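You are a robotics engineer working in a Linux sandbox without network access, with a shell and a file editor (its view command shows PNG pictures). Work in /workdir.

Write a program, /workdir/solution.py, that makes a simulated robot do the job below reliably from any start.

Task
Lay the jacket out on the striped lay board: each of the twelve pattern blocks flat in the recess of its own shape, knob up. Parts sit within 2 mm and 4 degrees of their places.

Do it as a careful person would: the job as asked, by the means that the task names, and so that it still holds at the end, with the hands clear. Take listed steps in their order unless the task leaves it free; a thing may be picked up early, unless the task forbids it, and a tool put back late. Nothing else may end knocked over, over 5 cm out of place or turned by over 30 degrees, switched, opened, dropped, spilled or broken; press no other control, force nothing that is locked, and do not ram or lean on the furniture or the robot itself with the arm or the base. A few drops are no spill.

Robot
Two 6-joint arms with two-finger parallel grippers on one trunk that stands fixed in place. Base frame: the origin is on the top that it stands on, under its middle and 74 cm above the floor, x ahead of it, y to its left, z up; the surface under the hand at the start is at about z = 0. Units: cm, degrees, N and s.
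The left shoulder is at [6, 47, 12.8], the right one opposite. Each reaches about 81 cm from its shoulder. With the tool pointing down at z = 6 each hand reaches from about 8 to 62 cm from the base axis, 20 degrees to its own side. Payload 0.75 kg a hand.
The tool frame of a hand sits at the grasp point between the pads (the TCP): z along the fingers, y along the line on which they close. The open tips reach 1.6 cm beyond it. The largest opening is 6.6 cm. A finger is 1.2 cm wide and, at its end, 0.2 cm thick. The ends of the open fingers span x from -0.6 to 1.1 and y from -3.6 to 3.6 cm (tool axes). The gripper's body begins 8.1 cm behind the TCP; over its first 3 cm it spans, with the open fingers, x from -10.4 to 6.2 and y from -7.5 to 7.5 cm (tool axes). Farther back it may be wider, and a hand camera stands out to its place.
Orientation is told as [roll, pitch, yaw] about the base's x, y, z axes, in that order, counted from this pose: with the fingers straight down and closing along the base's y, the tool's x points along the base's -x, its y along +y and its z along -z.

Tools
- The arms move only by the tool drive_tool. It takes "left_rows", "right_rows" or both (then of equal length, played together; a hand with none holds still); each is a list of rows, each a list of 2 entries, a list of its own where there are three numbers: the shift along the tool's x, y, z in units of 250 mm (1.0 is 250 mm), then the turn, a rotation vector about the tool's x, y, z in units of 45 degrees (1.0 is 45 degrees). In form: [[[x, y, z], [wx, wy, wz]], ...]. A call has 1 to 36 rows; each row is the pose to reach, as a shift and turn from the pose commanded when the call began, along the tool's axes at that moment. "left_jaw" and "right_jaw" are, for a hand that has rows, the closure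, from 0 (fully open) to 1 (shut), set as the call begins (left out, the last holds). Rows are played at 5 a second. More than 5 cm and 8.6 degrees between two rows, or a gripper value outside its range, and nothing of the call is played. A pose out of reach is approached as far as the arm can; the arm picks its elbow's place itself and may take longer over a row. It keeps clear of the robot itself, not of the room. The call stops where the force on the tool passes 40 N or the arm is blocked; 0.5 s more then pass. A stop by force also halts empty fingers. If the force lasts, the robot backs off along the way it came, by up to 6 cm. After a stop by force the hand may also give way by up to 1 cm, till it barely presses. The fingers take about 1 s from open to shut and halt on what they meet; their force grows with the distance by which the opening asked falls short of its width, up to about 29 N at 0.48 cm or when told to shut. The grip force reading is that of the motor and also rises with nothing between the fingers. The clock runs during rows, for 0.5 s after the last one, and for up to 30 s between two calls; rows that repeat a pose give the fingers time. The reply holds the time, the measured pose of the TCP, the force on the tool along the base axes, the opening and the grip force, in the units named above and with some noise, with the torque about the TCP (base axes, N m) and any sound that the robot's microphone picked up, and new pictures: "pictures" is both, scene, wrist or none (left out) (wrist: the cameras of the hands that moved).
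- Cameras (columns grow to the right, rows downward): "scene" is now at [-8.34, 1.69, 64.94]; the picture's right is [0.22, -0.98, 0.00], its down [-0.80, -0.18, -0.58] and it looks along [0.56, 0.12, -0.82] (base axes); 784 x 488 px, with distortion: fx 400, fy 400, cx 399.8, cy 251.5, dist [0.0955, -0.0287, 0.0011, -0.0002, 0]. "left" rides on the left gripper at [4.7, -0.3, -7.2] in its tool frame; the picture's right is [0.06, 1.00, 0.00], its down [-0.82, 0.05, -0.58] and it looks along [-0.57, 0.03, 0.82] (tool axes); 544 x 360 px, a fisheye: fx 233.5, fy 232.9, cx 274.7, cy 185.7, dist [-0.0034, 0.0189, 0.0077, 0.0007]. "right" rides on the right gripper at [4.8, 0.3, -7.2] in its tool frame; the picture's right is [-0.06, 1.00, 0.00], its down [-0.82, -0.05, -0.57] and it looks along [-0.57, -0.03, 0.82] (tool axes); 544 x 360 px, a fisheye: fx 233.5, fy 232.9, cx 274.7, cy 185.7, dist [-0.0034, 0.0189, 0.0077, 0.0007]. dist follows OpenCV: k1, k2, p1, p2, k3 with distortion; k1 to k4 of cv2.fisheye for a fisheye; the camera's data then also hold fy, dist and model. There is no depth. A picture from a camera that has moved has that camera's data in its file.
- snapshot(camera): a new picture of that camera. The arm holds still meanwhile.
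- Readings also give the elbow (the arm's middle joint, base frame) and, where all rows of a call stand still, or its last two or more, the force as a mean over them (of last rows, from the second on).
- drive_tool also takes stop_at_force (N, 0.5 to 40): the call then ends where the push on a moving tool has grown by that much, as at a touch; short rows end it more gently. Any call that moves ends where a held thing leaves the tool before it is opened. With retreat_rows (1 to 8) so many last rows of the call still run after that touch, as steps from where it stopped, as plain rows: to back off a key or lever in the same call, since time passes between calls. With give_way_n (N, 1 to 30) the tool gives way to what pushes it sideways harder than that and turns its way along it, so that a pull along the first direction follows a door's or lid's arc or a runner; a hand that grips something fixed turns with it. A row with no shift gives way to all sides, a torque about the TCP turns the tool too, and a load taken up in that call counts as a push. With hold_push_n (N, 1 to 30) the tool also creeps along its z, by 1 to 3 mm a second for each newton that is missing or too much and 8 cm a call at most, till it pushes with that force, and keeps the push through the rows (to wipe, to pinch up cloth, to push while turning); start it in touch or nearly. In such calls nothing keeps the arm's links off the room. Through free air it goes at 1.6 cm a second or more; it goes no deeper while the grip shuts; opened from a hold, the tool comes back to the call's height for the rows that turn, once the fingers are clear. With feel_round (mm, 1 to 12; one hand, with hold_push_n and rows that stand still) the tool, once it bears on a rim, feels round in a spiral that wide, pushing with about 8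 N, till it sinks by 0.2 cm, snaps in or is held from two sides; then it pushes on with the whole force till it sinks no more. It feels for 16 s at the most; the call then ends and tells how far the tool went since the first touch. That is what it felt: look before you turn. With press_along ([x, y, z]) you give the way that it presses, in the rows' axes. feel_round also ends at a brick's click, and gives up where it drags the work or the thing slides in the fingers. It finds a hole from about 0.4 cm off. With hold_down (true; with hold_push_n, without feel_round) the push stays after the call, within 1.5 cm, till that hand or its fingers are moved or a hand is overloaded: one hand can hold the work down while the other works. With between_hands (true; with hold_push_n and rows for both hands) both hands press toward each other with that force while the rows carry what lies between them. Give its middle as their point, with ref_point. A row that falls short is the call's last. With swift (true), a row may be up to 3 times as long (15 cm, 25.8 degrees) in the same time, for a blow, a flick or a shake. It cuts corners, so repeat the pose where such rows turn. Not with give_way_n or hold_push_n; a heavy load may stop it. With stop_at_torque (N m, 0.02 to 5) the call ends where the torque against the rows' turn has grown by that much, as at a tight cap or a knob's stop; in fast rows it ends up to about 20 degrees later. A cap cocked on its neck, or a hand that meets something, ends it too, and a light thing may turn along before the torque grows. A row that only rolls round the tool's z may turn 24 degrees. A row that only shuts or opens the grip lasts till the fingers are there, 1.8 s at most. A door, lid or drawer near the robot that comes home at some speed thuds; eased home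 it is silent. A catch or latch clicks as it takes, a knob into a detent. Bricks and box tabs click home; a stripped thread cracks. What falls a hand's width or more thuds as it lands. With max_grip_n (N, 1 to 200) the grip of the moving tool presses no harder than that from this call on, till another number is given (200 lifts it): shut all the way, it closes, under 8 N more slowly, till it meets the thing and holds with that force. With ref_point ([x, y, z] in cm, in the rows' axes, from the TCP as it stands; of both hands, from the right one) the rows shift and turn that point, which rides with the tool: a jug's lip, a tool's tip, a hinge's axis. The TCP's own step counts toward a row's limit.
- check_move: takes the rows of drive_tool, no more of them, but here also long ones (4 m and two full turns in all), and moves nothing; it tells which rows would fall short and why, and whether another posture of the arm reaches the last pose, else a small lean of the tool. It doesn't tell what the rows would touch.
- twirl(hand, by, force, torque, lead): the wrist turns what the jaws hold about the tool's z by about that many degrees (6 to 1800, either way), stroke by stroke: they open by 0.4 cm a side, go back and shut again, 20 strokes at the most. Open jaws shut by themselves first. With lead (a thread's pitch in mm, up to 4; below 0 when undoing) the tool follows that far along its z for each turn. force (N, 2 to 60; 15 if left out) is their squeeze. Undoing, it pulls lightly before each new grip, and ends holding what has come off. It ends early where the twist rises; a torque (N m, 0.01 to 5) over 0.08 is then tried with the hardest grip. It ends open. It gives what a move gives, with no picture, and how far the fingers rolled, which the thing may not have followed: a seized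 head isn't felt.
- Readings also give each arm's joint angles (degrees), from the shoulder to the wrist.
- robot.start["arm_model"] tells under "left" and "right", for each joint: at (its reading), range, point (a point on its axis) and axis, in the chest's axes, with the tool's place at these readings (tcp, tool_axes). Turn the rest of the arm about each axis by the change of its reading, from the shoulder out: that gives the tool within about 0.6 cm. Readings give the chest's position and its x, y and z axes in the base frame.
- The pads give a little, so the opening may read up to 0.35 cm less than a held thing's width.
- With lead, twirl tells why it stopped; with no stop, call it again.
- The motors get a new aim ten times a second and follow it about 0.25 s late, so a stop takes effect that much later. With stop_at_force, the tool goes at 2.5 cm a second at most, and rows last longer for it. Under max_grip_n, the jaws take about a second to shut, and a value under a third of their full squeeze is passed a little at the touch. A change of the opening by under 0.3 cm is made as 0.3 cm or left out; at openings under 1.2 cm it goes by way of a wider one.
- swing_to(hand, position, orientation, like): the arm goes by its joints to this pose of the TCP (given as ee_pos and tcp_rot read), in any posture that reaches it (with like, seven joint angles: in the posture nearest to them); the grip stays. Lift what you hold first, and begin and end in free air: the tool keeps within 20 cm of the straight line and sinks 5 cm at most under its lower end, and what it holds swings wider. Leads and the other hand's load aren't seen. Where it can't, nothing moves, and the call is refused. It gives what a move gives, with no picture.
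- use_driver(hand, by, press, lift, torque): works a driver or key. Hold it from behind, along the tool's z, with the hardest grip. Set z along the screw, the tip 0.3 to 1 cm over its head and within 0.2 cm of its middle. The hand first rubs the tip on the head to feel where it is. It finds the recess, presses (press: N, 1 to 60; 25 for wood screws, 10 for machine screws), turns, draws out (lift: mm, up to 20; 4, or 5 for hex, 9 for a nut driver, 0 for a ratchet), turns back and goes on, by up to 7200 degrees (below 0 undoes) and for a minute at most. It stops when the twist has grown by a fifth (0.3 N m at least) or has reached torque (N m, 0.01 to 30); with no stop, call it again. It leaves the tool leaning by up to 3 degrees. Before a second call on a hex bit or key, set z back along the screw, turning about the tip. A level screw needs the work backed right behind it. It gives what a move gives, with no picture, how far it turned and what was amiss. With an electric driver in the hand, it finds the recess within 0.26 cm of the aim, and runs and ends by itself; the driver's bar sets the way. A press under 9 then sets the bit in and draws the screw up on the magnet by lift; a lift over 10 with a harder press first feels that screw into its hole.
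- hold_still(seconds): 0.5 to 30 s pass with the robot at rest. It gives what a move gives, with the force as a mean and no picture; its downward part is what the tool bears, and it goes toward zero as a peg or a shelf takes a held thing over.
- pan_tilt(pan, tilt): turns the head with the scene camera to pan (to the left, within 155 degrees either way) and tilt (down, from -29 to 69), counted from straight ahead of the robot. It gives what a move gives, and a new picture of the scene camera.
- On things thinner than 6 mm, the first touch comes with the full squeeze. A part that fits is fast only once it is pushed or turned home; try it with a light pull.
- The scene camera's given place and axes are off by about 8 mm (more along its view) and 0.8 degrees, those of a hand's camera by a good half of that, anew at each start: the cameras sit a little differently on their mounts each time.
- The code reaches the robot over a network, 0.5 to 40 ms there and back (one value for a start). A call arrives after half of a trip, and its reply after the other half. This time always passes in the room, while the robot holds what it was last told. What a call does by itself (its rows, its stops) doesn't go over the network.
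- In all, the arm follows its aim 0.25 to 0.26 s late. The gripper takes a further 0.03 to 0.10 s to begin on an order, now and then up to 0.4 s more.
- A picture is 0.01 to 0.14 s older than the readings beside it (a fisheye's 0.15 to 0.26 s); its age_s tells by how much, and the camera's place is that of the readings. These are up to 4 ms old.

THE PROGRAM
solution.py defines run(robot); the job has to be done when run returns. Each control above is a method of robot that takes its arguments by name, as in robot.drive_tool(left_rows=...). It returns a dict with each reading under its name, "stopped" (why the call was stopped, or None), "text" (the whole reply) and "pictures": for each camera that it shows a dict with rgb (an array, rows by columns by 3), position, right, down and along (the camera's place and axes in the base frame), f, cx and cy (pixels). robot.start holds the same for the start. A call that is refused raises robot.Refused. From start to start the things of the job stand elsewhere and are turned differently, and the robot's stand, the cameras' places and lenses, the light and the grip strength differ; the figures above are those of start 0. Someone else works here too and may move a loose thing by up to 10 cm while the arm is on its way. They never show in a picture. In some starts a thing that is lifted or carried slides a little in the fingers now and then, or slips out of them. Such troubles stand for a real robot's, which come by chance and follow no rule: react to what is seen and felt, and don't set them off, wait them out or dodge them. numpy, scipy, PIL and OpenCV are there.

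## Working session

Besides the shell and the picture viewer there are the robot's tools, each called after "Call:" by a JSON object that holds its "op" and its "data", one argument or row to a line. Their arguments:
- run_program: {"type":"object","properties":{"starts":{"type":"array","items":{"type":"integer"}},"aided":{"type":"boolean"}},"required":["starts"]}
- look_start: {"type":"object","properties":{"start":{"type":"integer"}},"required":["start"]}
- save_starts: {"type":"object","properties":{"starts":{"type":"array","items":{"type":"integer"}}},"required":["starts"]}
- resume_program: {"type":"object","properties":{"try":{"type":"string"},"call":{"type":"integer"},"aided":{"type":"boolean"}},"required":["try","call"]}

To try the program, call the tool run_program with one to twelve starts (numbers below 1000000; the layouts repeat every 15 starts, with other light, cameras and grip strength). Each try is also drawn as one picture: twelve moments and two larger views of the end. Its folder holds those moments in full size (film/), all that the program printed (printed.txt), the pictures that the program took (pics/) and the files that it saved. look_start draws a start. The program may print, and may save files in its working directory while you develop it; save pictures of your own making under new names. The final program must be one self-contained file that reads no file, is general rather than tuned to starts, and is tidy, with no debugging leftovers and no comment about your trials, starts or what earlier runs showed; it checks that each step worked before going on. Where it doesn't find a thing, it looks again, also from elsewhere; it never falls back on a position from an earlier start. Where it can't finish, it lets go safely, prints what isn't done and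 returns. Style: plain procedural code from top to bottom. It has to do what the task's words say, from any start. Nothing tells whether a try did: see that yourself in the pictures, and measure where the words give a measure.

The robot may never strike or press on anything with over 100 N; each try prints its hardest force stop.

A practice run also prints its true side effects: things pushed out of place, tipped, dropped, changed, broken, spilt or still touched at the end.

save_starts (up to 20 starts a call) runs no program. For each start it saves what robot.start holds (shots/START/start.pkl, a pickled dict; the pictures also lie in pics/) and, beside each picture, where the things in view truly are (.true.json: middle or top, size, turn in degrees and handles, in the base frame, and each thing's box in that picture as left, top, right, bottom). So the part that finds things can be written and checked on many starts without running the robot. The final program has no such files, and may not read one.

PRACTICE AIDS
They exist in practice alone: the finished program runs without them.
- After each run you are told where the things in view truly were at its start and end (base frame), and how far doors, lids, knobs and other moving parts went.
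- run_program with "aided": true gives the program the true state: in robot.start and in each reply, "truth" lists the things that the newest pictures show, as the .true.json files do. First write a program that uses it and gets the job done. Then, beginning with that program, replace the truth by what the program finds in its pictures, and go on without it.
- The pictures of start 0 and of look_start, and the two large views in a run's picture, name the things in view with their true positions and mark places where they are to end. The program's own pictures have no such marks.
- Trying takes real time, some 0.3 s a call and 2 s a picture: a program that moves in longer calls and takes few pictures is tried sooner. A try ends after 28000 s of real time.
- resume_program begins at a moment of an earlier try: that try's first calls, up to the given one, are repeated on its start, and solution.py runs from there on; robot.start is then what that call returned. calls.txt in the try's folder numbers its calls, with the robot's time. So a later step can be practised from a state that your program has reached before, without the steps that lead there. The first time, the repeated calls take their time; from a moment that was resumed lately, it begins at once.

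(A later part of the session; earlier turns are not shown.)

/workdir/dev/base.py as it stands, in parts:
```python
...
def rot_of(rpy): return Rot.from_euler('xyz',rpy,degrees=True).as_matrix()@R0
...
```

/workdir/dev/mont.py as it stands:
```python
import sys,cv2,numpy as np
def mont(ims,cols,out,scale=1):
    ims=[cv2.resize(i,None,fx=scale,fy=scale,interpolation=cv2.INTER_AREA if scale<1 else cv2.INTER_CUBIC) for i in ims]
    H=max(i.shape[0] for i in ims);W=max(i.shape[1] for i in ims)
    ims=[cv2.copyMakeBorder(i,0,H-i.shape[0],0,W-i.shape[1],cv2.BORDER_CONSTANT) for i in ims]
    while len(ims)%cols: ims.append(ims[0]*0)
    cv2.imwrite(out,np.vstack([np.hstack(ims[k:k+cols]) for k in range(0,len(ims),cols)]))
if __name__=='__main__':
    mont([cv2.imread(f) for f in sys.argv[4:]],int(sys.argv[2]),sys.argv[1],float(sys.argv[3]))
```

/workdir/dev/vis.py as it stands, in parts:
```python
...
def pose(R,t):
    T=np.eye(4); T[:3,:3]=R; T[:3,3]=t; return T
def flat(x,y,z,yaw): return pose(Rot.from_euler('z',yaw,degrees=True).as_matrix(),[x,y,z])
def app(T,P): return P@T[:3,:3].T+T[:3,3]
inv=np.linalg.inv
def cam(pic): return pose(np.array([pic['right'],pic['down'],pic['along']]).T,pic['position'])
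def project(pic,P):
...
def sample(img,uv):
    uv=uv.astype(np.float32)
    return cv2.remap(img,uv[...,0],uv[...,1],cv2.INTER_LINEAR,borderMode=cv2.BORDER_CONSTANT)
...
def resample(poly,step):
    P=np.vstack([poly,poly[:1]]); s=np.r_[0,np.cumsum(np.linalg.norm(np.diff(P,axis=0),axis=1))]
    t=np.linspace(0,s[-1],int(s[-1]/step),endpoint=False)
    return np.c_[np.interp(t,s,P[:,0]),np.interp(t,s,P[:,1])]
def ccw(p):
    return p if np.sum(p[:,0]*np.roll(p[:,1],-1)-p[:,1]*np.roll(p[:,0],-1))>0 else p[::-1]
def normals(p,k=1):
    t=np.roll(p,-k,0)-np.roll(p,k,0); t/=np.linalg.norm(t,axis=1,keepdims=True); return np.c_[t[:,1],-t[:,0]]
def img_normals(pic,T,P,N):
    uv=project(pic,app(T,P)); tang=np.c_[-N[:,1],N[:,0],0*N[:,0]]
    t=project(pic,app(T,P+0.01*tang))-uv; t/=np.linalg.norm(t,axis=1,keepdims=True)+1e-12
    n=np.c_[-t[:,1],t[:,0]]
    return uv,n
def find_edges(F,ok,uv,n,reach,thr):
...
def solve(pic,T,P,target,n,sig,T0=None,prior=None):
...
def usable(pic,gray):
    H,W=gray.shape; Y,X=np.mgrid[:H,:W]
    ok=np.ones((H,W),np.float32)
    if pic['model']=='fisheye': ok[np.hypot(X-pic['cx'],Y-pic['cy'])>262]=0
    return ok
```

View /workdir/v/a.png

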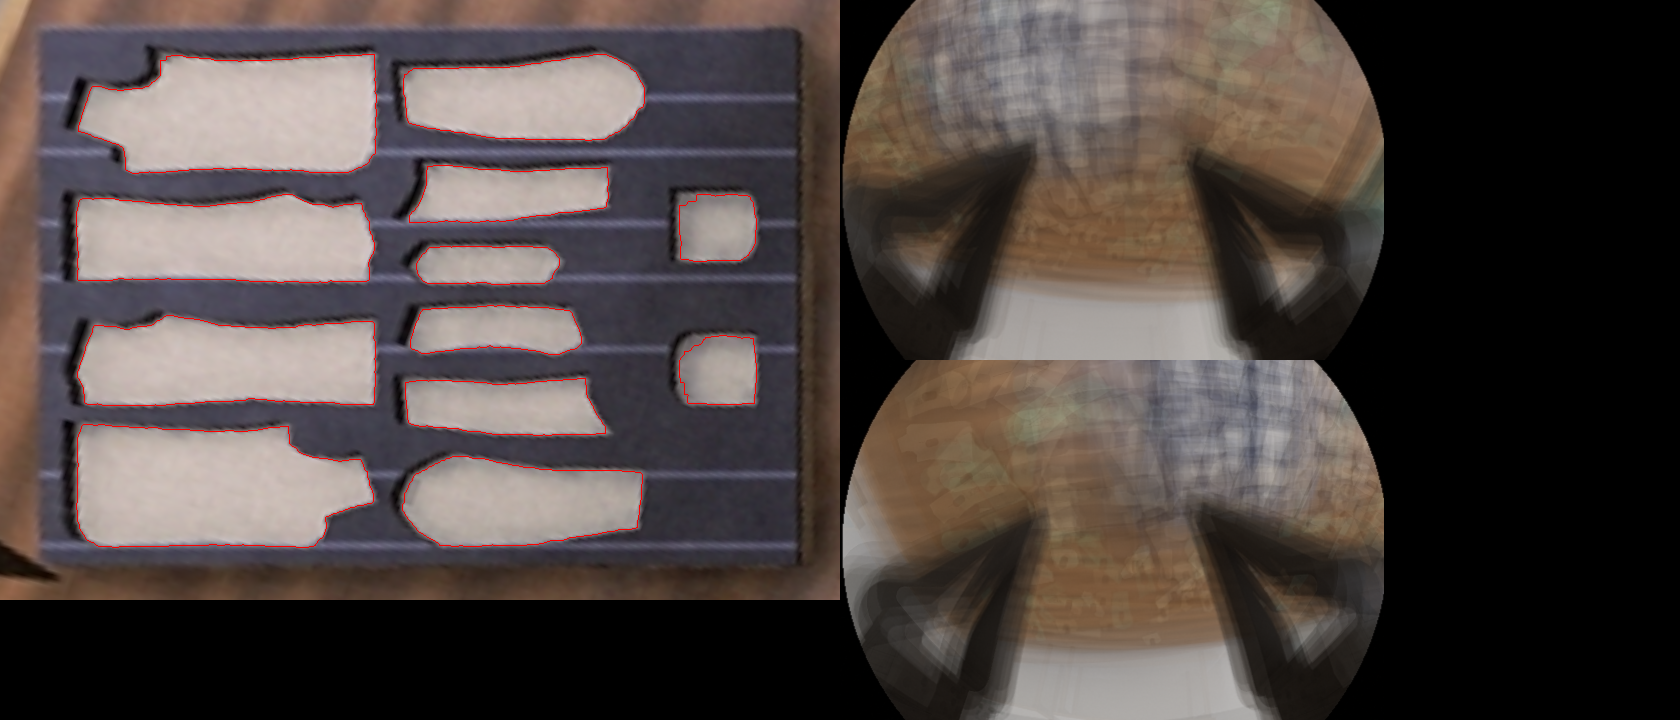

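```bash
cd /workdir; cat > dev/bmodel.py <<'EOF'
import sys,json; sys.path.insert(0,'/workdir/dev')
from base import *
from vis import *
from mont import mont
from scipy.ndimage import gaussian_filter1d as gf
np.set_printoptions(precision=2,suppress=True,linewidth=200)
L=pickle.load(open('/workdir/runs/004_start0/log.pkl','rb'))
L3=pickle.load(open('/workdir/runs/003_start0/log.pkl','rb'))
OK={}
for h in ('left','right'):
    pic=[d for d in L if d['tag']=='finger'+h][0]['pictures'][h]
    g=cv2.medianBlur(pic['rgb'],7).max(2); m=(g<62).astype(np.uint8); m[:120]=0
    m=cv2.morphologyEx(m,cv2.MORPH_OPEN,np.ones((5,5),np.uint8))
    m=cv2.morphologyEx(m,cv2.MORPH_CLOSE,np.ones((9,9),np.uint8))
    m[200:,:130]=1; m[200:,410:]=1
    OK[h]=usable(pic,g)*(1-cv2.dilate(m,np.ones((9,9),np.uint8)))
V=[]
for d in L+L3:
    if d['tag'].startswith('board'):
        h=list(d['pictures'])[0]; pic=d['pictures'][h]; im=pic['rgb'].astype(np.float32)
        V.append(dict(h=h,d=d,pic=pic,T=inv(cam(pic))@flat(27,2.1,2.3,-93),F=cv2.GaussianBlur(im.mean(2),(0,0),0.6),
            F2=cv2.GaussianBlur(im[...,2]-im[...,0],(0,0),0.8),ok=OK[h].astype(np.float32)))
        V[-1]['T0']=V[-1]['T'].copy()
polys=[gf(resample(p,0.1),1.0,axis=0,mode='wrap') for p in pickle.load(open('/workdir/dev/polys0.pkl','rb'))]
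polys=[p+normals(p)*0.1 for p in polys]
rect=resample(np.array([[-19,-13.5],[19,-13.5],[19,13.5],[-19,13.5]]),0.2); rn=normals(rect); k=np.abs(rn).max(1)>0.999; rect,rn=rect[k],rn[k]
DEPTH=0.5; TOP=0.0
def meas(v,reach,P2,N2):
    pic,T=v['pic'],v['T']; c=inv(T)[:3,3]
    tan=np.sum((c[:2]-P2)*N2,1)/c[2]
    P=np.c_[P2,np.where(tan<0,-DEPTH,TOP)]; N=np.c_[N2,0*tan]
    uv,n=img_normals(pic,T,P,N)
    gain=np.sum((project(pic,app(T,P+0.01*N))-uv)*n,1)/0.01
    off,ok=find_edges(v['F'],v['ok'],uv,n,reach,14)
    ok&=(gain>5)&(np.linalg.norm(c[:2]-P2,axis=1)/c[2]<1.6)
    return P,uv,n,off,ok,gain,tan
def measr(v,reach):
    pic,T=v['pic'],v['T']; c=inv(T)[:3,3]
    P=np.c_[rect,0*rect[:,0]]; N=np.c_[rn,0*rect[:,0]]
    uv,n=img_normals(pic,T,P,N); off,ok=find_edges(v['F2'],v['ok'],uv,n,reach,10)
    gain=np.sum((project(pic,app(T,P+0.01*N))-uv)*n,1)/0.01
    ok&=(np.sum((c[:2]-rect)*rn,1)<-1)&(gain>4)
    return P,uv,n,off,ok,gain
for it in range(14):
    P2=np.vstack(polys); N2=np.vstack([normals(p) for p in polys])
    num=np.zeros(len(P2)); den=num.copy(); A=[];RR=[]
    for v in V:
        for reach in ([20,16,12,8,6,4] if it==0 else [5,4] if it<4 else [3]):
            P,uv,n,off,ok,gain,tan=meas(v,reach,P2,N2)
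            Pr,uvr,nr,offr,okr,gr=measr(v,reach)
            v['T'],r=solve(v['pic'],v['T'],np.vstack([P[ok],Pr[okr]]),np.vstack([(uv+off[:,None]*n)[ok],(uvr+offr[:,None]*nr)[okr]]),np.vstack([n[ok],nr[okr]]),max(0.4,reach/5),v['T0'],np.array([1,1,1,100,100,100.]))
        v['rms']=np.median(np.abs(r)); v['n']=len(r)
        P,uv,n,off,ok,gain,tan=meas(v,8 if it<3 else 3,P2,N2)
        e=off/gain; w=ok*gain**2/(1+(off/(3 if it<4 else 0.7))**2)
        num+=np.nan_to_num(w*e); den+=np.nan_to_num(w); A.append(np.c_[tan,e,w,np.arange(len(e))][ok])
        Pr,uvr,nr,offr,okr,gr=measr(v,3); RR.append(np.c_[rn,offr/gr][okr])
    A=np.vstack(A); RR=np.vstack(RR); dn=num/(den+1)
    res=A[:,1]-dn[A[:,3].astype(int)]
    X=np.c_[np.minimum(A[:,0],0),np.maximum(A[:,0],0),np.ones(len(A))]
    co=np.linalg.lstsq(X*np.sqrt(A[:,2:3]),res*np.sqrt(A[:,2]),rcond=None)[0]
    DEPTH+=co[0]*1.5*(1 if True else 0); TOP-=co[1]*1.5*(it>3)
    side=[np.median(RR[RR[:,:2]@np.array(u)>0.9,2]) for u in ([1,0],[-1,0],[0,1],[0,-1])]
    k=0;new=[]
    for p in polys:
        q=p+normals(p)*gf(dn[k:k+len(p)],0.7,mode='wrap')[:,None]; k+=len(p)
        q=(q-[(side[0]-side[1])/2,(side[2]-side[3])/2])/(1+np.array([(side[0]+side[1])/38,(side[2]+side[3])/27]))
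        new.append(gf(resample(q,0.1),0.5,axis=0,mode='wrap'))
    polys=new
    print(it,'depth %.3f top %.3f'%(DEPTH,TOP),co,np.array(side)*10,'med',np.median([v['rms'] for v in V]).round(3),np.max([v['rms'] for v in V]).round(3))
print('profile')
for a in np.arange(-1.4,1.4,0.15):
    k=(A[:,0]>a)&(A[:,0]<a+.15); print('%.2f:%.3f'%(a+.075,np.median(res[k])),end='  ')
print()
pickle.dump((polys,DEPTH,TOP,[(v['h'],v['d'],v['T']) for v in V],OK),open('/workdir/dev/bm.pkl','wb'))
for v in V[::2]:
    B=flat(27,2.1,2.3,-93); Ct=B@inv(v['T']); Cr=cam(v['pic']); h=v['h']
    print(h,v['d'][h+'_ee_pos'],np.round(v['d'][h+'_tcp_rot'][2]),'dpos',Ct[:3,3]-Cr[:3,3],'drot',Rot.from_matrix(Ct[:3,:3]@Cr[:3,:3].T).as_rotvec(degrees=True),v['n'],v['rms'].round(2))
EOF
time python3 dev/bmodel.py 2>&1 | grep -v Warn
```

```text
0 depth 0.535 top 0.000 [ 0.02 -0.04  0.01] [ 0.18 -1.17  0.37 -0.47] med 0.571 0.877
1 depth 0.571 top 0.000 [ 0.02 -0.02  0.01] [ 0.06 -1.38 -0.04 -0.33] med 0.324 0.516
2 depth 0.595 top 0.000 [ 0.02 -0.01  0.  ] [-0.1  -0.21 -0.07 -0.18] med 0.246 0.43
3 depth 0.608 top 0.000 [ 0.01 -0.    0.  ] [-0.1  -0.05 -0.05 -0.1 ] med 0.212 0.387
4 depth 0.621 top 0.014 [ 0.01 -0.01  0.  ] [-0.08 -0.    0.   -0.07] med 0.182 0.326
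5 depth 0.622 top 0.013 [0. 0. 0.] [-0.06  0.    0.01 -0.06] med 0.161 0.291
6 depth 0.626 top 0.015 [ 0. -0.  0.] [-0.04  0.03  0.04 -0.04] med 0.137 0.283
7 depth 0.628 top 0.013 [0. 0. 0.] [-0.03  0.01  0.03 -0.03] med 0.134 0.235
8 depth 0.630 top 0.013 [0. 0. 0.] [-0.03  0.    0.03 -0.02] med 0.126 0.226
9 depth 0.632 top 0.012 [0. 0. 0.] [-0.03 -0.    0.03 -0.02] med 0.126 0.223
10 depth 0.634 top 0.010 [0. 0. 0.] [-0.02 -0.01  0.02 -0.01] med 0.123 0.221
11 depth 0.635 top 0.009 [0. 0. 0.] [-0.03 -0.01  0.02 -0.01] med 0.121 0.219
12 depth 0.637 top 0.008 [0. 0. 0.] [-0.03 -0.01  0.02 -0.01] med 0.121 0.225
13 depth 0.638 top 0.006 [0. 0. 0.] [-0.02 -0.02  0.02 -0.  ] med 0.12 0.225
profile
-1.32:-0.004  -1.18:-0.001  -1.03:-0.002  -0.88:0.001  -0.73:0.003  -0.58:0.002  -0.43:-0.001  -0.28:-0.001  -0.13:-0.001  0.02:0.001  0.17:0.005  0.32:0.001  0.47:-0.001  0.62:-0.003  0.77:-0.001  0.92:0.000  1.07:0.005  1.22:0.004  1.37:0.005  
left [19.92, 12.6, 8.36] 0.0 dpos [0.29 0.5  0.08] drot [ 2.48 -0.74 -0.92] 1670 0.12
left [31.67, 12.44, 7.25] 0.0 dpos [0.16 0.51 0.1 ] drot [ 2.52 -0.26 -0.92] 1328 0.11
left [19.87, 2.53, 7.93] -0.0 dpos [ 0.26  0.51 -0.02] drot [ 2.37 -0.95 -0.75] 2151 0.15
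left [31.68, 2.3, 7.01] 0.0 dpos [0.15 0.51 0.  ] drot [ 2.56 -0.6  -0.6 ] 1538 0.11
left [22.02, 8.23, 6.72] -90.0 dpos [ 0.77 -0.01  0.25] drot [ 2.35 -1.65 -0.88] 1737 0.11
left [21.91, -0.47, 7.0] -90.0 dpos [0.72 0.02 0.16] drot [ 2.27 -1.82 -0.63] 1744 0.11
left [31.75, 8.08, 6.47] 180.0 dpos [ 0.09 -0.54  0.18] drot [ 1.68 -1.32 -0.84] 1535 0.13
left [18.21, 8.2, 6.83] 180.0 dpos [ 0.21 -0.54  0.16] drot [ 1.43 -1.77 -1.  ] 1218 0.11
left [20.14, 0.21, 6.32] 180.0 dpos [ 0.23 -0.47  0.07] drot [ 1.41 -1.8  -0.74] 1255 0.1
left [22.24, 10.29, 6.84] 80.0 dpos [-0.27  0.09 -0.1 ] drot [ 1.77 -0.58 -0.92] 1310 0.12
left [27.89, 0.43, 6.96] 80.0 dpos [-0.33  0.14 -0.16] drot [ 1.77 -0.68 -0.51] 1641 0.09
right [25.64, -12.42, 7.33] -0.0 dpos [ 0.36 -0.05 -0.01] drot [ 1.34  2.33 -2.63] 1292 0.18
right [36.57, -12.34, 7.16] -0.0 dpos [ 0.29 -0.07 -0.04] drot [ 1.67  1.91 -2.36] 837 0.18
right [25.6, -2.37, 7.13] -0.0 dpos [ 0.39 -0.17  0.03] drot [ 1.33  2.53 -2.21] 1995 0.13
right [36.71, -2.34, 7.04] -0.0 dpos [ 0.33 -0.22 -0.01] drot [ 1.74  2.21 -1.78] 1105 0.22
right [31.68, -8.32, 7.22] 90.0 dpos [-0.09  0.1  -0.34] drot [ 1.35  2.14 -2.25] 1525 0.14
right [31.83, 0.61, 7.02] 90.0 dpos [-0.01  0.02 -0.32] drot [ 1.24  2.38 -1.75] 1771 0.14
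right [24.98, -8.28, 6.77] 180.0 dpos [-0.32 -0.3  -0.37] drot [ 0.86  1.94 -2.37] 1269 0.15
right [29.67, -0.36, 7.08] 180.0 dpos [-0.29 -0.33 -0.36] drot [ 1.08  2.1  -1.89] 1918 0.17
right [27.75, -8.01, 10.58] 61.0 dpos [ 0.07  0.09 -0.23] drot [ 1.28  2.38 -2.14] 2165 0.15
right [31.71, -10.39, 7.4] -80.0 dpos [ 0.14 -0.46 -0.08] drot [ 1.54  1.74 -2.32] 987 0.15
left [29.88, 12.43, 19.13] -0.0 dpos [0.25 0.44 0.14] drot [ 2.65 -0.25 -0.39] 2696 0.12
left [29.61, 12.4, 9.18] 0.0 dpos [0.21 0.5  0.12] drot [ 2.58 -0.33 -0.82] 1622 0.12
left [29.91, 0.5, 8.97] -0.0 dpos [ 0.14  0.5  -0.01] drot [ 2.56 -0.69 -0.47] 2010 0.15
left [22.07, -7.7, 8.91] -0.0 dpos [ 0.2   0.56 -0.13] drot [ 2.31 -1.02 -0.08] 1868 0.12
left [23.15, 1.78, 20.26] 1.0 dpos [ 0.3   0.42 -0.19] drot [ 2.5  -0.57 -0.81] 2934 0.11
left [26.68, 12.38, 11.23] 1.0 dpos [0.26 0.51 0.  ] drot [ 2.38 -0.05 -1.45] 2473 0.12
left [19.21, 2.36, 10.32] 1.0 dpos [ 0.26  0.54 -0.15] drot [ 2.34 -0.54 -1.44] 2083 0.09
left [19.26, -6.39, 10.92] 1.0 dpos [ 0.17  0.68 -0.36] drot [ 2.27 -0.96 -0.71] 1911 0.11
left [14.43, 4.0, 13.07] -90.0 dpos [ 0.84 -0.05  0.2 ] drot [ 2.16 -2.   -0.61] 2147 0.11
left [13.97, 13.49, 11.04] -170.0 dpos [ 0.42 -0.58  0.27] drot [ 1.46 -1.83 -0.9 ] 1399 0.1
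left [14.01, 9.58, 12.91] -60.0 dpos [0.79 0.19 0.19] drot [ 2.33 -1.71 -0.72] 2090 0.12
left [14.03, 9.63, 12.95] 90.0 dpos [-0.19 -0.05 -0.03] drot [ 1.43 -0.95 -0.68] 1407 0.11
real	0m16.033s
user	0m15.735s
sys	0m1.030s
```

```bash
cd /workdir; cat > dev/t2.py <<'EOF'
import sys,json; sys.path.insert(0,'/workdir/dev')
from base import *
from vis import *
np.set_printoptions(precision=2,suppress=True,linewidth=200)
polys,DEPTH,TOP,V,OK=pickle.load(open('/workdir/dev/bm.pkl','rb'))
im=np.full((1120,1560,3),255,np.uint8)
px=lambda p:np.round((np.c_[p[:,0]+19.5,14-p[:,1]])*40*16).astype(np.int32)
for i,p in enumerate(polys):
    lo,hi=p.min(0),p.max(0); print(i,'centre',(lo+hi)/2,'size',hi-lo)
    cv2.polylines(im,[px(p)],True,(0,0,0),1,cv2.LINE_AA,4)
    a=cv2.approxPolyDP(p.astype(np.float32),0.03,True)[:,0]
    for q in px(a): cv2.circle(im,tuple(int(x) for x in q//16),3,(0,0,255),-1)
    cv2.putText(im,str(i),tuple(int(x) for x in px(((lo+hi)/2)[None])[0]//16),0,1,(255,0,0),2)
cv2.imwrite('/workdir/v/a.png',im)
EOF
python3 dev/t2.py
```

```text
0 centre [  4.99 -10.18] size [12.68  4.69]
1 centre [-10.03  -9.38] size [15.57  6.27]
2 centre [ 4.13 -5.4 ] size [10.79  3.12]
3 centre [14.77 -3.59] size [4.35 3.73]
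4 centre [-9.97 -3.12] size [15.59  4.7 ]
5 centre [ 3.59 -1.6 ] size [9.23 2.71]
6 centre [3.19 1.67] size [7.98 2.14]
7 centre [14.77  3.57] size [4.35 3.73]
8 centre [-10.     3.05] size [15.59  4.7 ]
9 centre [4.26 5.17] size [10.74  3.43]
10 centre [ 4.99 10.13] size [12.64  4.69]
11 centre [-9.93  9.34] size [15.52  6.3 ]
```

View /workdir/v/a.png

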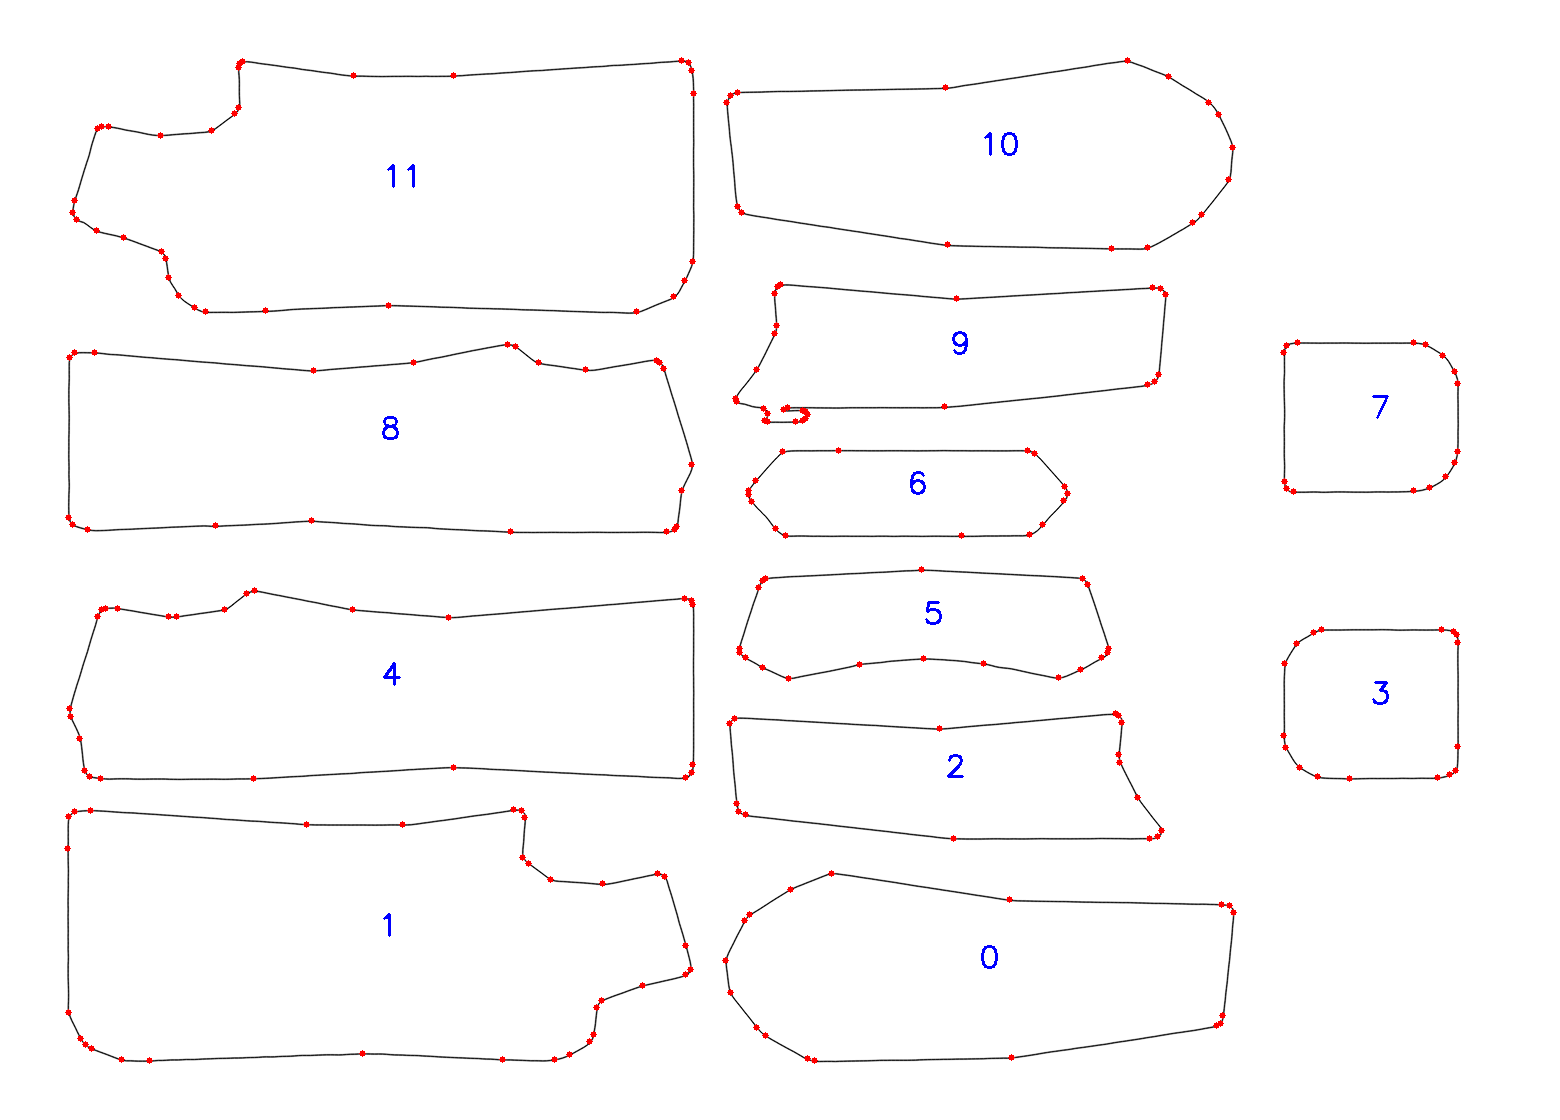

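```bash
cd /workdir; cat > dev/pmodel.py <<'EOF'
import sys,json,warnings; sys.path.insert(0,'/workdir/dev'); warnings.simplefilter('ignore')
from base import *
from vis import *
np.set_printoptions(precision=2,suppress=True,linewidth=220)
polys,DEPTH,TOP,VV,OK=pickle.load(open('/workdir/dev/bm.pkl','rb'))
PX={'forepart':((-10,-9.4),[(68,809),(306,824),(402,824),(526,808),(523,860),(550,880),(602,884),(664,872),(692,973),(642,986),(599,1001),(594,1040),(558,1061),(362,1053),(124,1061),(86,1046),(68,1013)]),
'backpart':((-10,-3.1),[(99,607),(172,617),(224,610),(250,590),(352,609),(448,617),(694,598),(694,778),(453,767),(253,779),(85,779),(80,738),(69,712)]),
'sleeve':((5,-10.15),[(831,873),(1009,899),(1235,905),(1222,1025),(1011,1057),(811,1061),(761,1033),(730,993),(725,960),(747,917),(790,889)]),
'undersleeve':((4.15,-5.4),[(729,718),(939,729),(1122,713),(1118,758),(1137,797),(1166,838),(953,839),(737,813)]),
'collar':((3.6,-1.6),[(762,579),(921,570),(1085,579),(1110,653),(1060,679),(985,663),(923,658),(859,664),(787,679),(738,653)]),
'belt':((3.2,1.67),[(783,451),(1032,451),(1069,493),(1032,536),(783,536),(746,493)]),
'pocket':((14.77,3.57),[(1284,343),(1420,343),(1445,354),(1458,380),(1458,455),(1445,480),(1420,492),(1284,492)])}
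SHP={k:ccw(np.array([(x/40-19.5,14-y/40) for x,y in v])-c) for k,(c,v) in PX.items()}
REC=[[k,1,np.array(c,float)] for k,(c,v) in PX.items()]+[['forepart',-1,np.array([-10,9.34])],['backpart',-1,np.array([-10,3.05])],['sleeve',-1,np.array([5,10.13])],['undersleeve',-1,np.array([4.15,5.35])],['pocket',-1,np.array([14.77,-3.59])]]
def pts(p,step=0.12,gap=0.1):
    out=[]
    for i in range(len(p)):
        a,b=p[i],p[(i+1)%len(p)]; l=np.linalg.norm(b-a); n=np.array([b[1]-a[1],a[0]-b[0]])/l
        for t in np.linspace(gap/l,1-gap/l,max(2,int(l/step))): out.append([*(a+t*(b-a)),*n,i,t])
    return np.array(out)
def refit(p,S,e,w):
    A=np.zeros((len(S),len(p),2)); i=S[:,4].astype(int); k=np.arange(len(S))
    A[k,i]=S[:,2:4]*(1-S[:,5:6]); A[k,(i+1)%len(p)]=S[:,2:4]*S[:,5:6]; A=A.reshape(len(S),-1)
    H=A.T@(A*w[:,None]); return p+np.linalg.solve(H+np.eye(len(H))*w.mean()*0.03,A.T@(w*e)).reshape(-1,2)
if __name__=='__main__':
  V=[]
  for h,d,T in VV:
    pic=d['pictures'][h]; im=pic['rgb'].astype(np.float32)
    V.append(dict(pic=pic,T=T,F=cv2.GaussianBlur(im.mean(2),(0,0),0.6),F2=cv2.GaussianBlur(im[...,2]-im[...,0],(0,0),0.8),ok=OK[h].astype(np.float32)))
  rect=resample(np.array([[-19,-13.5],[19,-13.5],[19,13.5],[-19,13.5]]),0.2); rn=normals(rect); k=np.abs(rn).max(1)>0.999; rect,rn=rect[k],rn[k]
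  DEPTH=0.63
  for it in range(12):
    S={k:pts(p) for k,p in SHP.items()}
    P2=np.vstack([S[k][:,:2]*[m,1]+c for k,m,c in REC]); N2=np.vstack([S[k][:,2:4]*[m,1] for k,m,c in REC])
    num=np.zeros(len(P2)); den=num.copy(); A=[]; RR=[]
    for v in V:
        pic,T=v['pic'],v['T']; c=inv(T)[:3,3]; tan=np.sum((c[:2]-P2)*N2,1)/c[2]
        P=np.c_[P2,np.where(tan<0,-DEPTH,0)]; N=np.c_[N2,0*tan]; uv,n=img_normals(pic,T,P,N)
        gain=np.sum((project(pic,app(T,P+0.01*N))-uv)*n,1)/0.01
        off,ok=find_edges(v['F'],v['ok'],uv,n,3,14); ok&=(gain>5)&(np.linalg.norm(c[:2]-P2,axis=1)/c[2]<1.6)
        Pr=np.c_[rect,0*rect[:,0]]; Nr=np.c_[rn,0*rect[:,0]]; uvr,nr=img_normals(pic,T,Pr,Nr); offr,okr=find_edges(v['F2'],v['ok'],uvr,nr,3,10)
        gr=np.sum((project(pic,app(T,Pr+0.01*Nr))-uvr)*nr,1)/0.01; okr&=(np.sum((c[:2]-rect)*rn,1)<-1)&(gr>4)
        v['T'],r=solve(pic,T,np.vstack([P[ok],Pr[okr]]),np.vstack([(uv+off[:,None]*n)[ok],(uvr+offr[:,None]*nr)[okr]]),np.vstack([n[ok],nr[okr]]),0.5)
        off[ok]=r[:ok.sum()]; RR.append(np.c_[rn[okr],r[ok.sum():]/gr[okr]]); v['rms']=np.median(np.abs(r))
        e=np.nan_to_num(off/gain); w=np.nan_to_num(ok*gain**2/(1+(off/0.7)**2)); num+=w*e; den+=w; A.append(np.c_[tan,e,w,np.arange(len(e))][ok])
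    A=np.vstack(A); RR=np.vstack(RR); dn=num/(den+1); res=A[:,1]-dn[A[:,3].astype(int)]
    X=np.c_[np.minimum(A[:,0],0),np.ones(len(A))]; co=np.linalg.lstsq(X*np.sqrt(A[:,2:3]),res*np.sqrt(A[:,2]),rcond=None)[0]; DEPTH+=co[0]
    side=[np.median(RR[RR[:,:2]@np.array(u)>0.9,2]) for u in ([1,0],[-1,0],[0,1],[0,-1])]
    k0=0; acc={k:[] for k in SHP}; yaws=[]
    for R_ in REC:
        k,m,c=R_; n=len(S[k]); e,w=dn[k0:k0+n],den[k0:k0+n]; Nn=N2[k0:k0+n]; Pp=P2[k0:k0+n]-c; k0+=n
        J=np.c_[Nn,Pp[:,0]*Nn[:,1]-Pp[:,1]*Nn[:,0]]; d=np.linalg.lstsq(J*np.sqrt(w)[:,None],e*np.sqrt(w),rcond=None)[0]
        yaws.append(np.degrees(d[2])); R_[2]=c+d[:2]-[(side[0]-side[1])/2,(side[2]-side[3])/2]; acc[k].append((e-Nn@d[:2],w))
    rs=[]
    for k in SHP:
        e=np.concatenate([a[0] for a in acc[k]]); w=np.concatenate([a[1] for a in acc[k]]); rs.append(np.percentile(np.abs(e),98))
        SHP[k]=refit(SHP[k],np.vstack([S[k]]*len(acc[k])),e,w)
  print(DEPTH,np.array(side)*10,np.median([v['rms'] for v in V]),'yaws',np.array(yaws),'98%',np.array(rs)*10)
  for k,p in SHP.items(): print(k,p.tolist().__class__ and np.round(p,2).tolist(),p.max(0)-p.min(0))
  for r in REC: print(r)
  pickle.dump((SHP,REC,DEPTH),open('/workdir/dev/pm.pkl','wb'))
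EOF
python3 dev/pmodel.py
cat > dev/t3.py <<'EOF'
import sys,json; sys.path.insert(0,'/workdir/dev')
from base import *
from vis import *
np.set_printoptions(precision=2,suppress=True,linewidth=220)
for i in range(15):
    s=pickle.load(open(f'/workdir/shots/{i}/start.pkl','rb')); pic=s['pictures']['scene']
    th=json.load(open(f'/workdir/shots/{i}/pics/000_scene.true.json'))['things']
    def col(t,xy,z):
        T=inv(cam(pic))@flat(*t['centre'][:2],0,t['yaw']); uv=project(pic,app(T,np.array([[x,y,z] for x,y in xy])))
        return np.median(sample(pic['rgb'],uv[None])[0],0).astype(int)
    g=[(x,y) for x in np.linspace(-4,4,9) for y in (-1,1)]
    print(i,'tan',col(th[1],g,.7),'green',col(th[4],g,.7),'white',col(th[0],[(-10+x,9.3+y) for x,y in g],1.7),'blue',col(th[0],[(16+y,9.3+x/2) for x,y in g],2.3),'table',col(th[0],[(x*4,y*16) for x,y in g],0))
EOF
python3 dev/t3.py
```

```text
0.6506769196880777 [-0.03 -0.03  0.03  0.02] 0.11752575928786256 yaws [-0.    0.    0.01 -0.01  0.    0.    0.01 -0.01  0.    0.01 -0.01  0.  ] 98% [0.2  0.14 0.1  0.1  0.1  0.09 0.09]
forepart [[-7.8, -1.88], [-7.39, -2.72], [-6.37, -3.14], [-0.23, -2.94], [4.44, -3.14], [5.31, -2.62], [5.43, -1.64], [6.47, -1.25], [7.84, -0.93], [7.11, 1.6], [5.64, 1.3], [4.28, 1.4], [3.55, 1.95], [3.63, 3.2], [0.74, 2.79], [-1.71, 2.79], [-7.81, 3.2]] [15.65  6.34]
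backpart [[-7.79, -0.71], [-7.49, -1.32], [-7.37, -2.37], [-3.19, -2.37], [1.78, -2.08], [7.84, -2.37], [7.84, 2.17], [1.76, 1.67], [-0.7, 1.87], [-3.23, 2.36], [-3.86, 1.87], [-5.21, 1.67], [-6.97, 1.97]] [15.63  4.74]
sleeve [[-4.72, 1.95], [-5.84, 1.24], [-6.36, 0.2], [-6.26, -0.65], [-5.44, -1.68], [-4.2, -2.38], [0.78, -2.29], [6.05, -1.48], [6.37, 1.55], [0.8, 1.65], [-3.7, 2.35]] [12.73  4.73]
undersleeve [[-5.22, -0.97], [0.11, -1.56], [5.57, -1.56], [4.81, -0.59], [4.31, 0.41], [4.41, 1.57], [-0.17, 1.17], [-5.44, 1.47]] [11.01  3.13]
collar [[-4.68, -0.75], [-3.43, -1.39], [-1.46, -0.99], [0.03, -0.86], [1.4, -0.98], [3.44, -1.38], [4.67, -0.75], [4.04, 1.15], [-0.01, 1.35], [-4.06, 1.14]] [9.35 2.74]
belt [[-4.1, -0.01], [-3.15, -1.08], [3.1, -1.07], [4.07, -0.01], [3.12, 1.06], [-3.14, 1.06]] [8.17 2.14]
pocket [[-2.17, -1.87], [1.31, -1.87], [1.85, -1.56], [2.17, -1.02], [2.17, 1.0], [1.86, 1.53], [1.3, 1.86], [-2.17, 1.86]] [4.35 3.73]
['forepart', 1, array([-9.99, -9.41])]
['backpart', 1, array([-10.01,  -3.11])]
['sleeve', 1, array([  5.  , -10.17])]
['undersleeve', 1, array([ 4.16, -5.4 ])]
['collar', 1, array([ 3.6 , -1.59])]
['belt', 1, array([3.21, 1.68])]
['pocket', 1, array([14.77,  3.58])]
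['forepart', -1, array([-9.97,  9.32])]
['backpart', -1, array([-9.96,  3.07])]
['sleeve', -1, array([ 4.99, 10.16])]
['undersleeve', -1, array([4.23, 5.36])]
['pocket', -1, array([14.77, -3.6 ])]
0 tan [224 209 163] green [150 207 168] white [221 220 215] blue [74 77 95] table [120  99  92]
1 tan [192 179 147] green [132 181 149] white [187 186 182] blue [63 65 86] table [112  84  60]
2 tan [165 141 102] green [109 156 124] white [195 190 189] blue [49 48 57] table [93 68 52]
3 tan [205 190 158] green [129 179 147] white [201 198 195] blue [65 66 84] table [108  92  88]
4 tan [181 165 117] green [134 177 139] white [197 194 187] blue [66 68 82] table [92 71 53]
5 tan [186 160 115] green [122 174 130] white [197 192 184] blue [62 61 70] table [99 72 46]
6 tan [171 147 101] green [114 164 123] white [202 198 194] blue [63 64 75] table [90 66 45]
7 tan [113  90  59] green [138 177 136] white [173 167 156] blue [64 59 61] table [101  74  50]
8 tan [203 180 129] green [123 178 132] white [209 205 197] blue [58 58 64] table [101  74  50]
9 tan [215 199 157] green [170 214 175] white [210 206 197] blue [70 70 87] table [124  91  63]
10 tan [192 175 141] green [155 182 154] white [181 175 167] blue [70 71 89] table [109  78  59]
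11 tan [201 188 141] green [159 198 164] white [200 203 197] blue [78 83 99] table [134  99  68]
12 tan [160 132  86] green [103 142  97] white [149 142 133] blue [50 48 50] table [80 60 49]
13 tan [192 167 127] green [140 174 142] white [206 193 187] blue [58 55 66] table [120  87  71]
14 tan [186 167 125] green [118 172 133] white [189 190 186] blue [57 59 71] table [90 69 53]
```

```bash
cd /workdir; cat > dev/fmodel.py <<'EOF'
import sys,json,warnings; sys.path.insert(0,'/workdir/dev'); warnings.simplefilter('ignore')
from base import *
from vis import *
from mont import mont
from scipy.optimize import least_squares
np.set_printoptions(precision=2,suppress=True,linewidth=220)
L=pickle.load(open('/workdir/runs/004_start0/log.pkl','rb'))
def tool(d,h): return pose(rot_of(d[h+'_tcp_rot']),d[h+'_ee_pos'])
for h in ('left','right'):
    Ms=[inv(tool(d,h))@cam(d['pictures'][h]) for d in L if h in d.get('pictures',{})]
    print(h,np.mean([M[:3,3] for M in Ms],0).round(3),np.std([M[:3,3] for M in Ms],0).round(3),np.round(np.mean([M[:3,:3].T for M in Ms],0),4).tolist())
    print([ (d[h+'_grip_width']) for d in L if d['tag']=='finger'+h])
ims=[]
for h in ('left','right'):
  for d in [d for d in L if d['tag']=='finger'+h][0:4:3]:
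    pic=d['pictures'][h]; T=inv(cam(pic))@tool(d,h); w=d[h+'_grip_width']/2
    im=cv2.resize(np.clip(pic['rgb'][...,::-1].astype(float)*1.5,0,255).astype(np.uint8),None,fx=3,fy=3,interpolation=cv2.INTER_CUBIC)
    for s in (1,-1):
        P=np.array([(1.1,w+2,-2),(.6,w+.2,1.6),(.6,w,1.6),(-.6,w,1.6),(-1.2,w,-3)])*[1,s,1]
        cv2.polylines(im,[((project(pic,app(T,P))+.5)*3).astype(np.int32)],False,(0,0,255),1)
    ims.append(im[330:830,350:1300] if w>3 else im[330:830,550:1100])
mont([np.hstack(ims[:2]),np.hstack(ims[2:])],1,'/workdir/v/a.png')
EOF
python3 dev/fmodel.py
```

```text
left [ 4.76 -0.31 -7.15] [0.04 0.04 0.02] [[0.061, 0.9981, -0.0006], [-0.8172, 0.0496, -0.5743], [-0.5731, 0.0355, 0.8187]]
[6.59, 4.59, 3.0, 1.3, 0.0, 6.59]
right [ 4.72  0.29 -7.17] [0.04 0.04 0.03] [[-0.0587, 0.9983, -0.0008], [-0.8169, -0.0485, -0.5748], [-0.5738, -0.0331, 0.8183]]
[6.59, 4.59, 3.0, 1.3, 0.0, 6.56]
```

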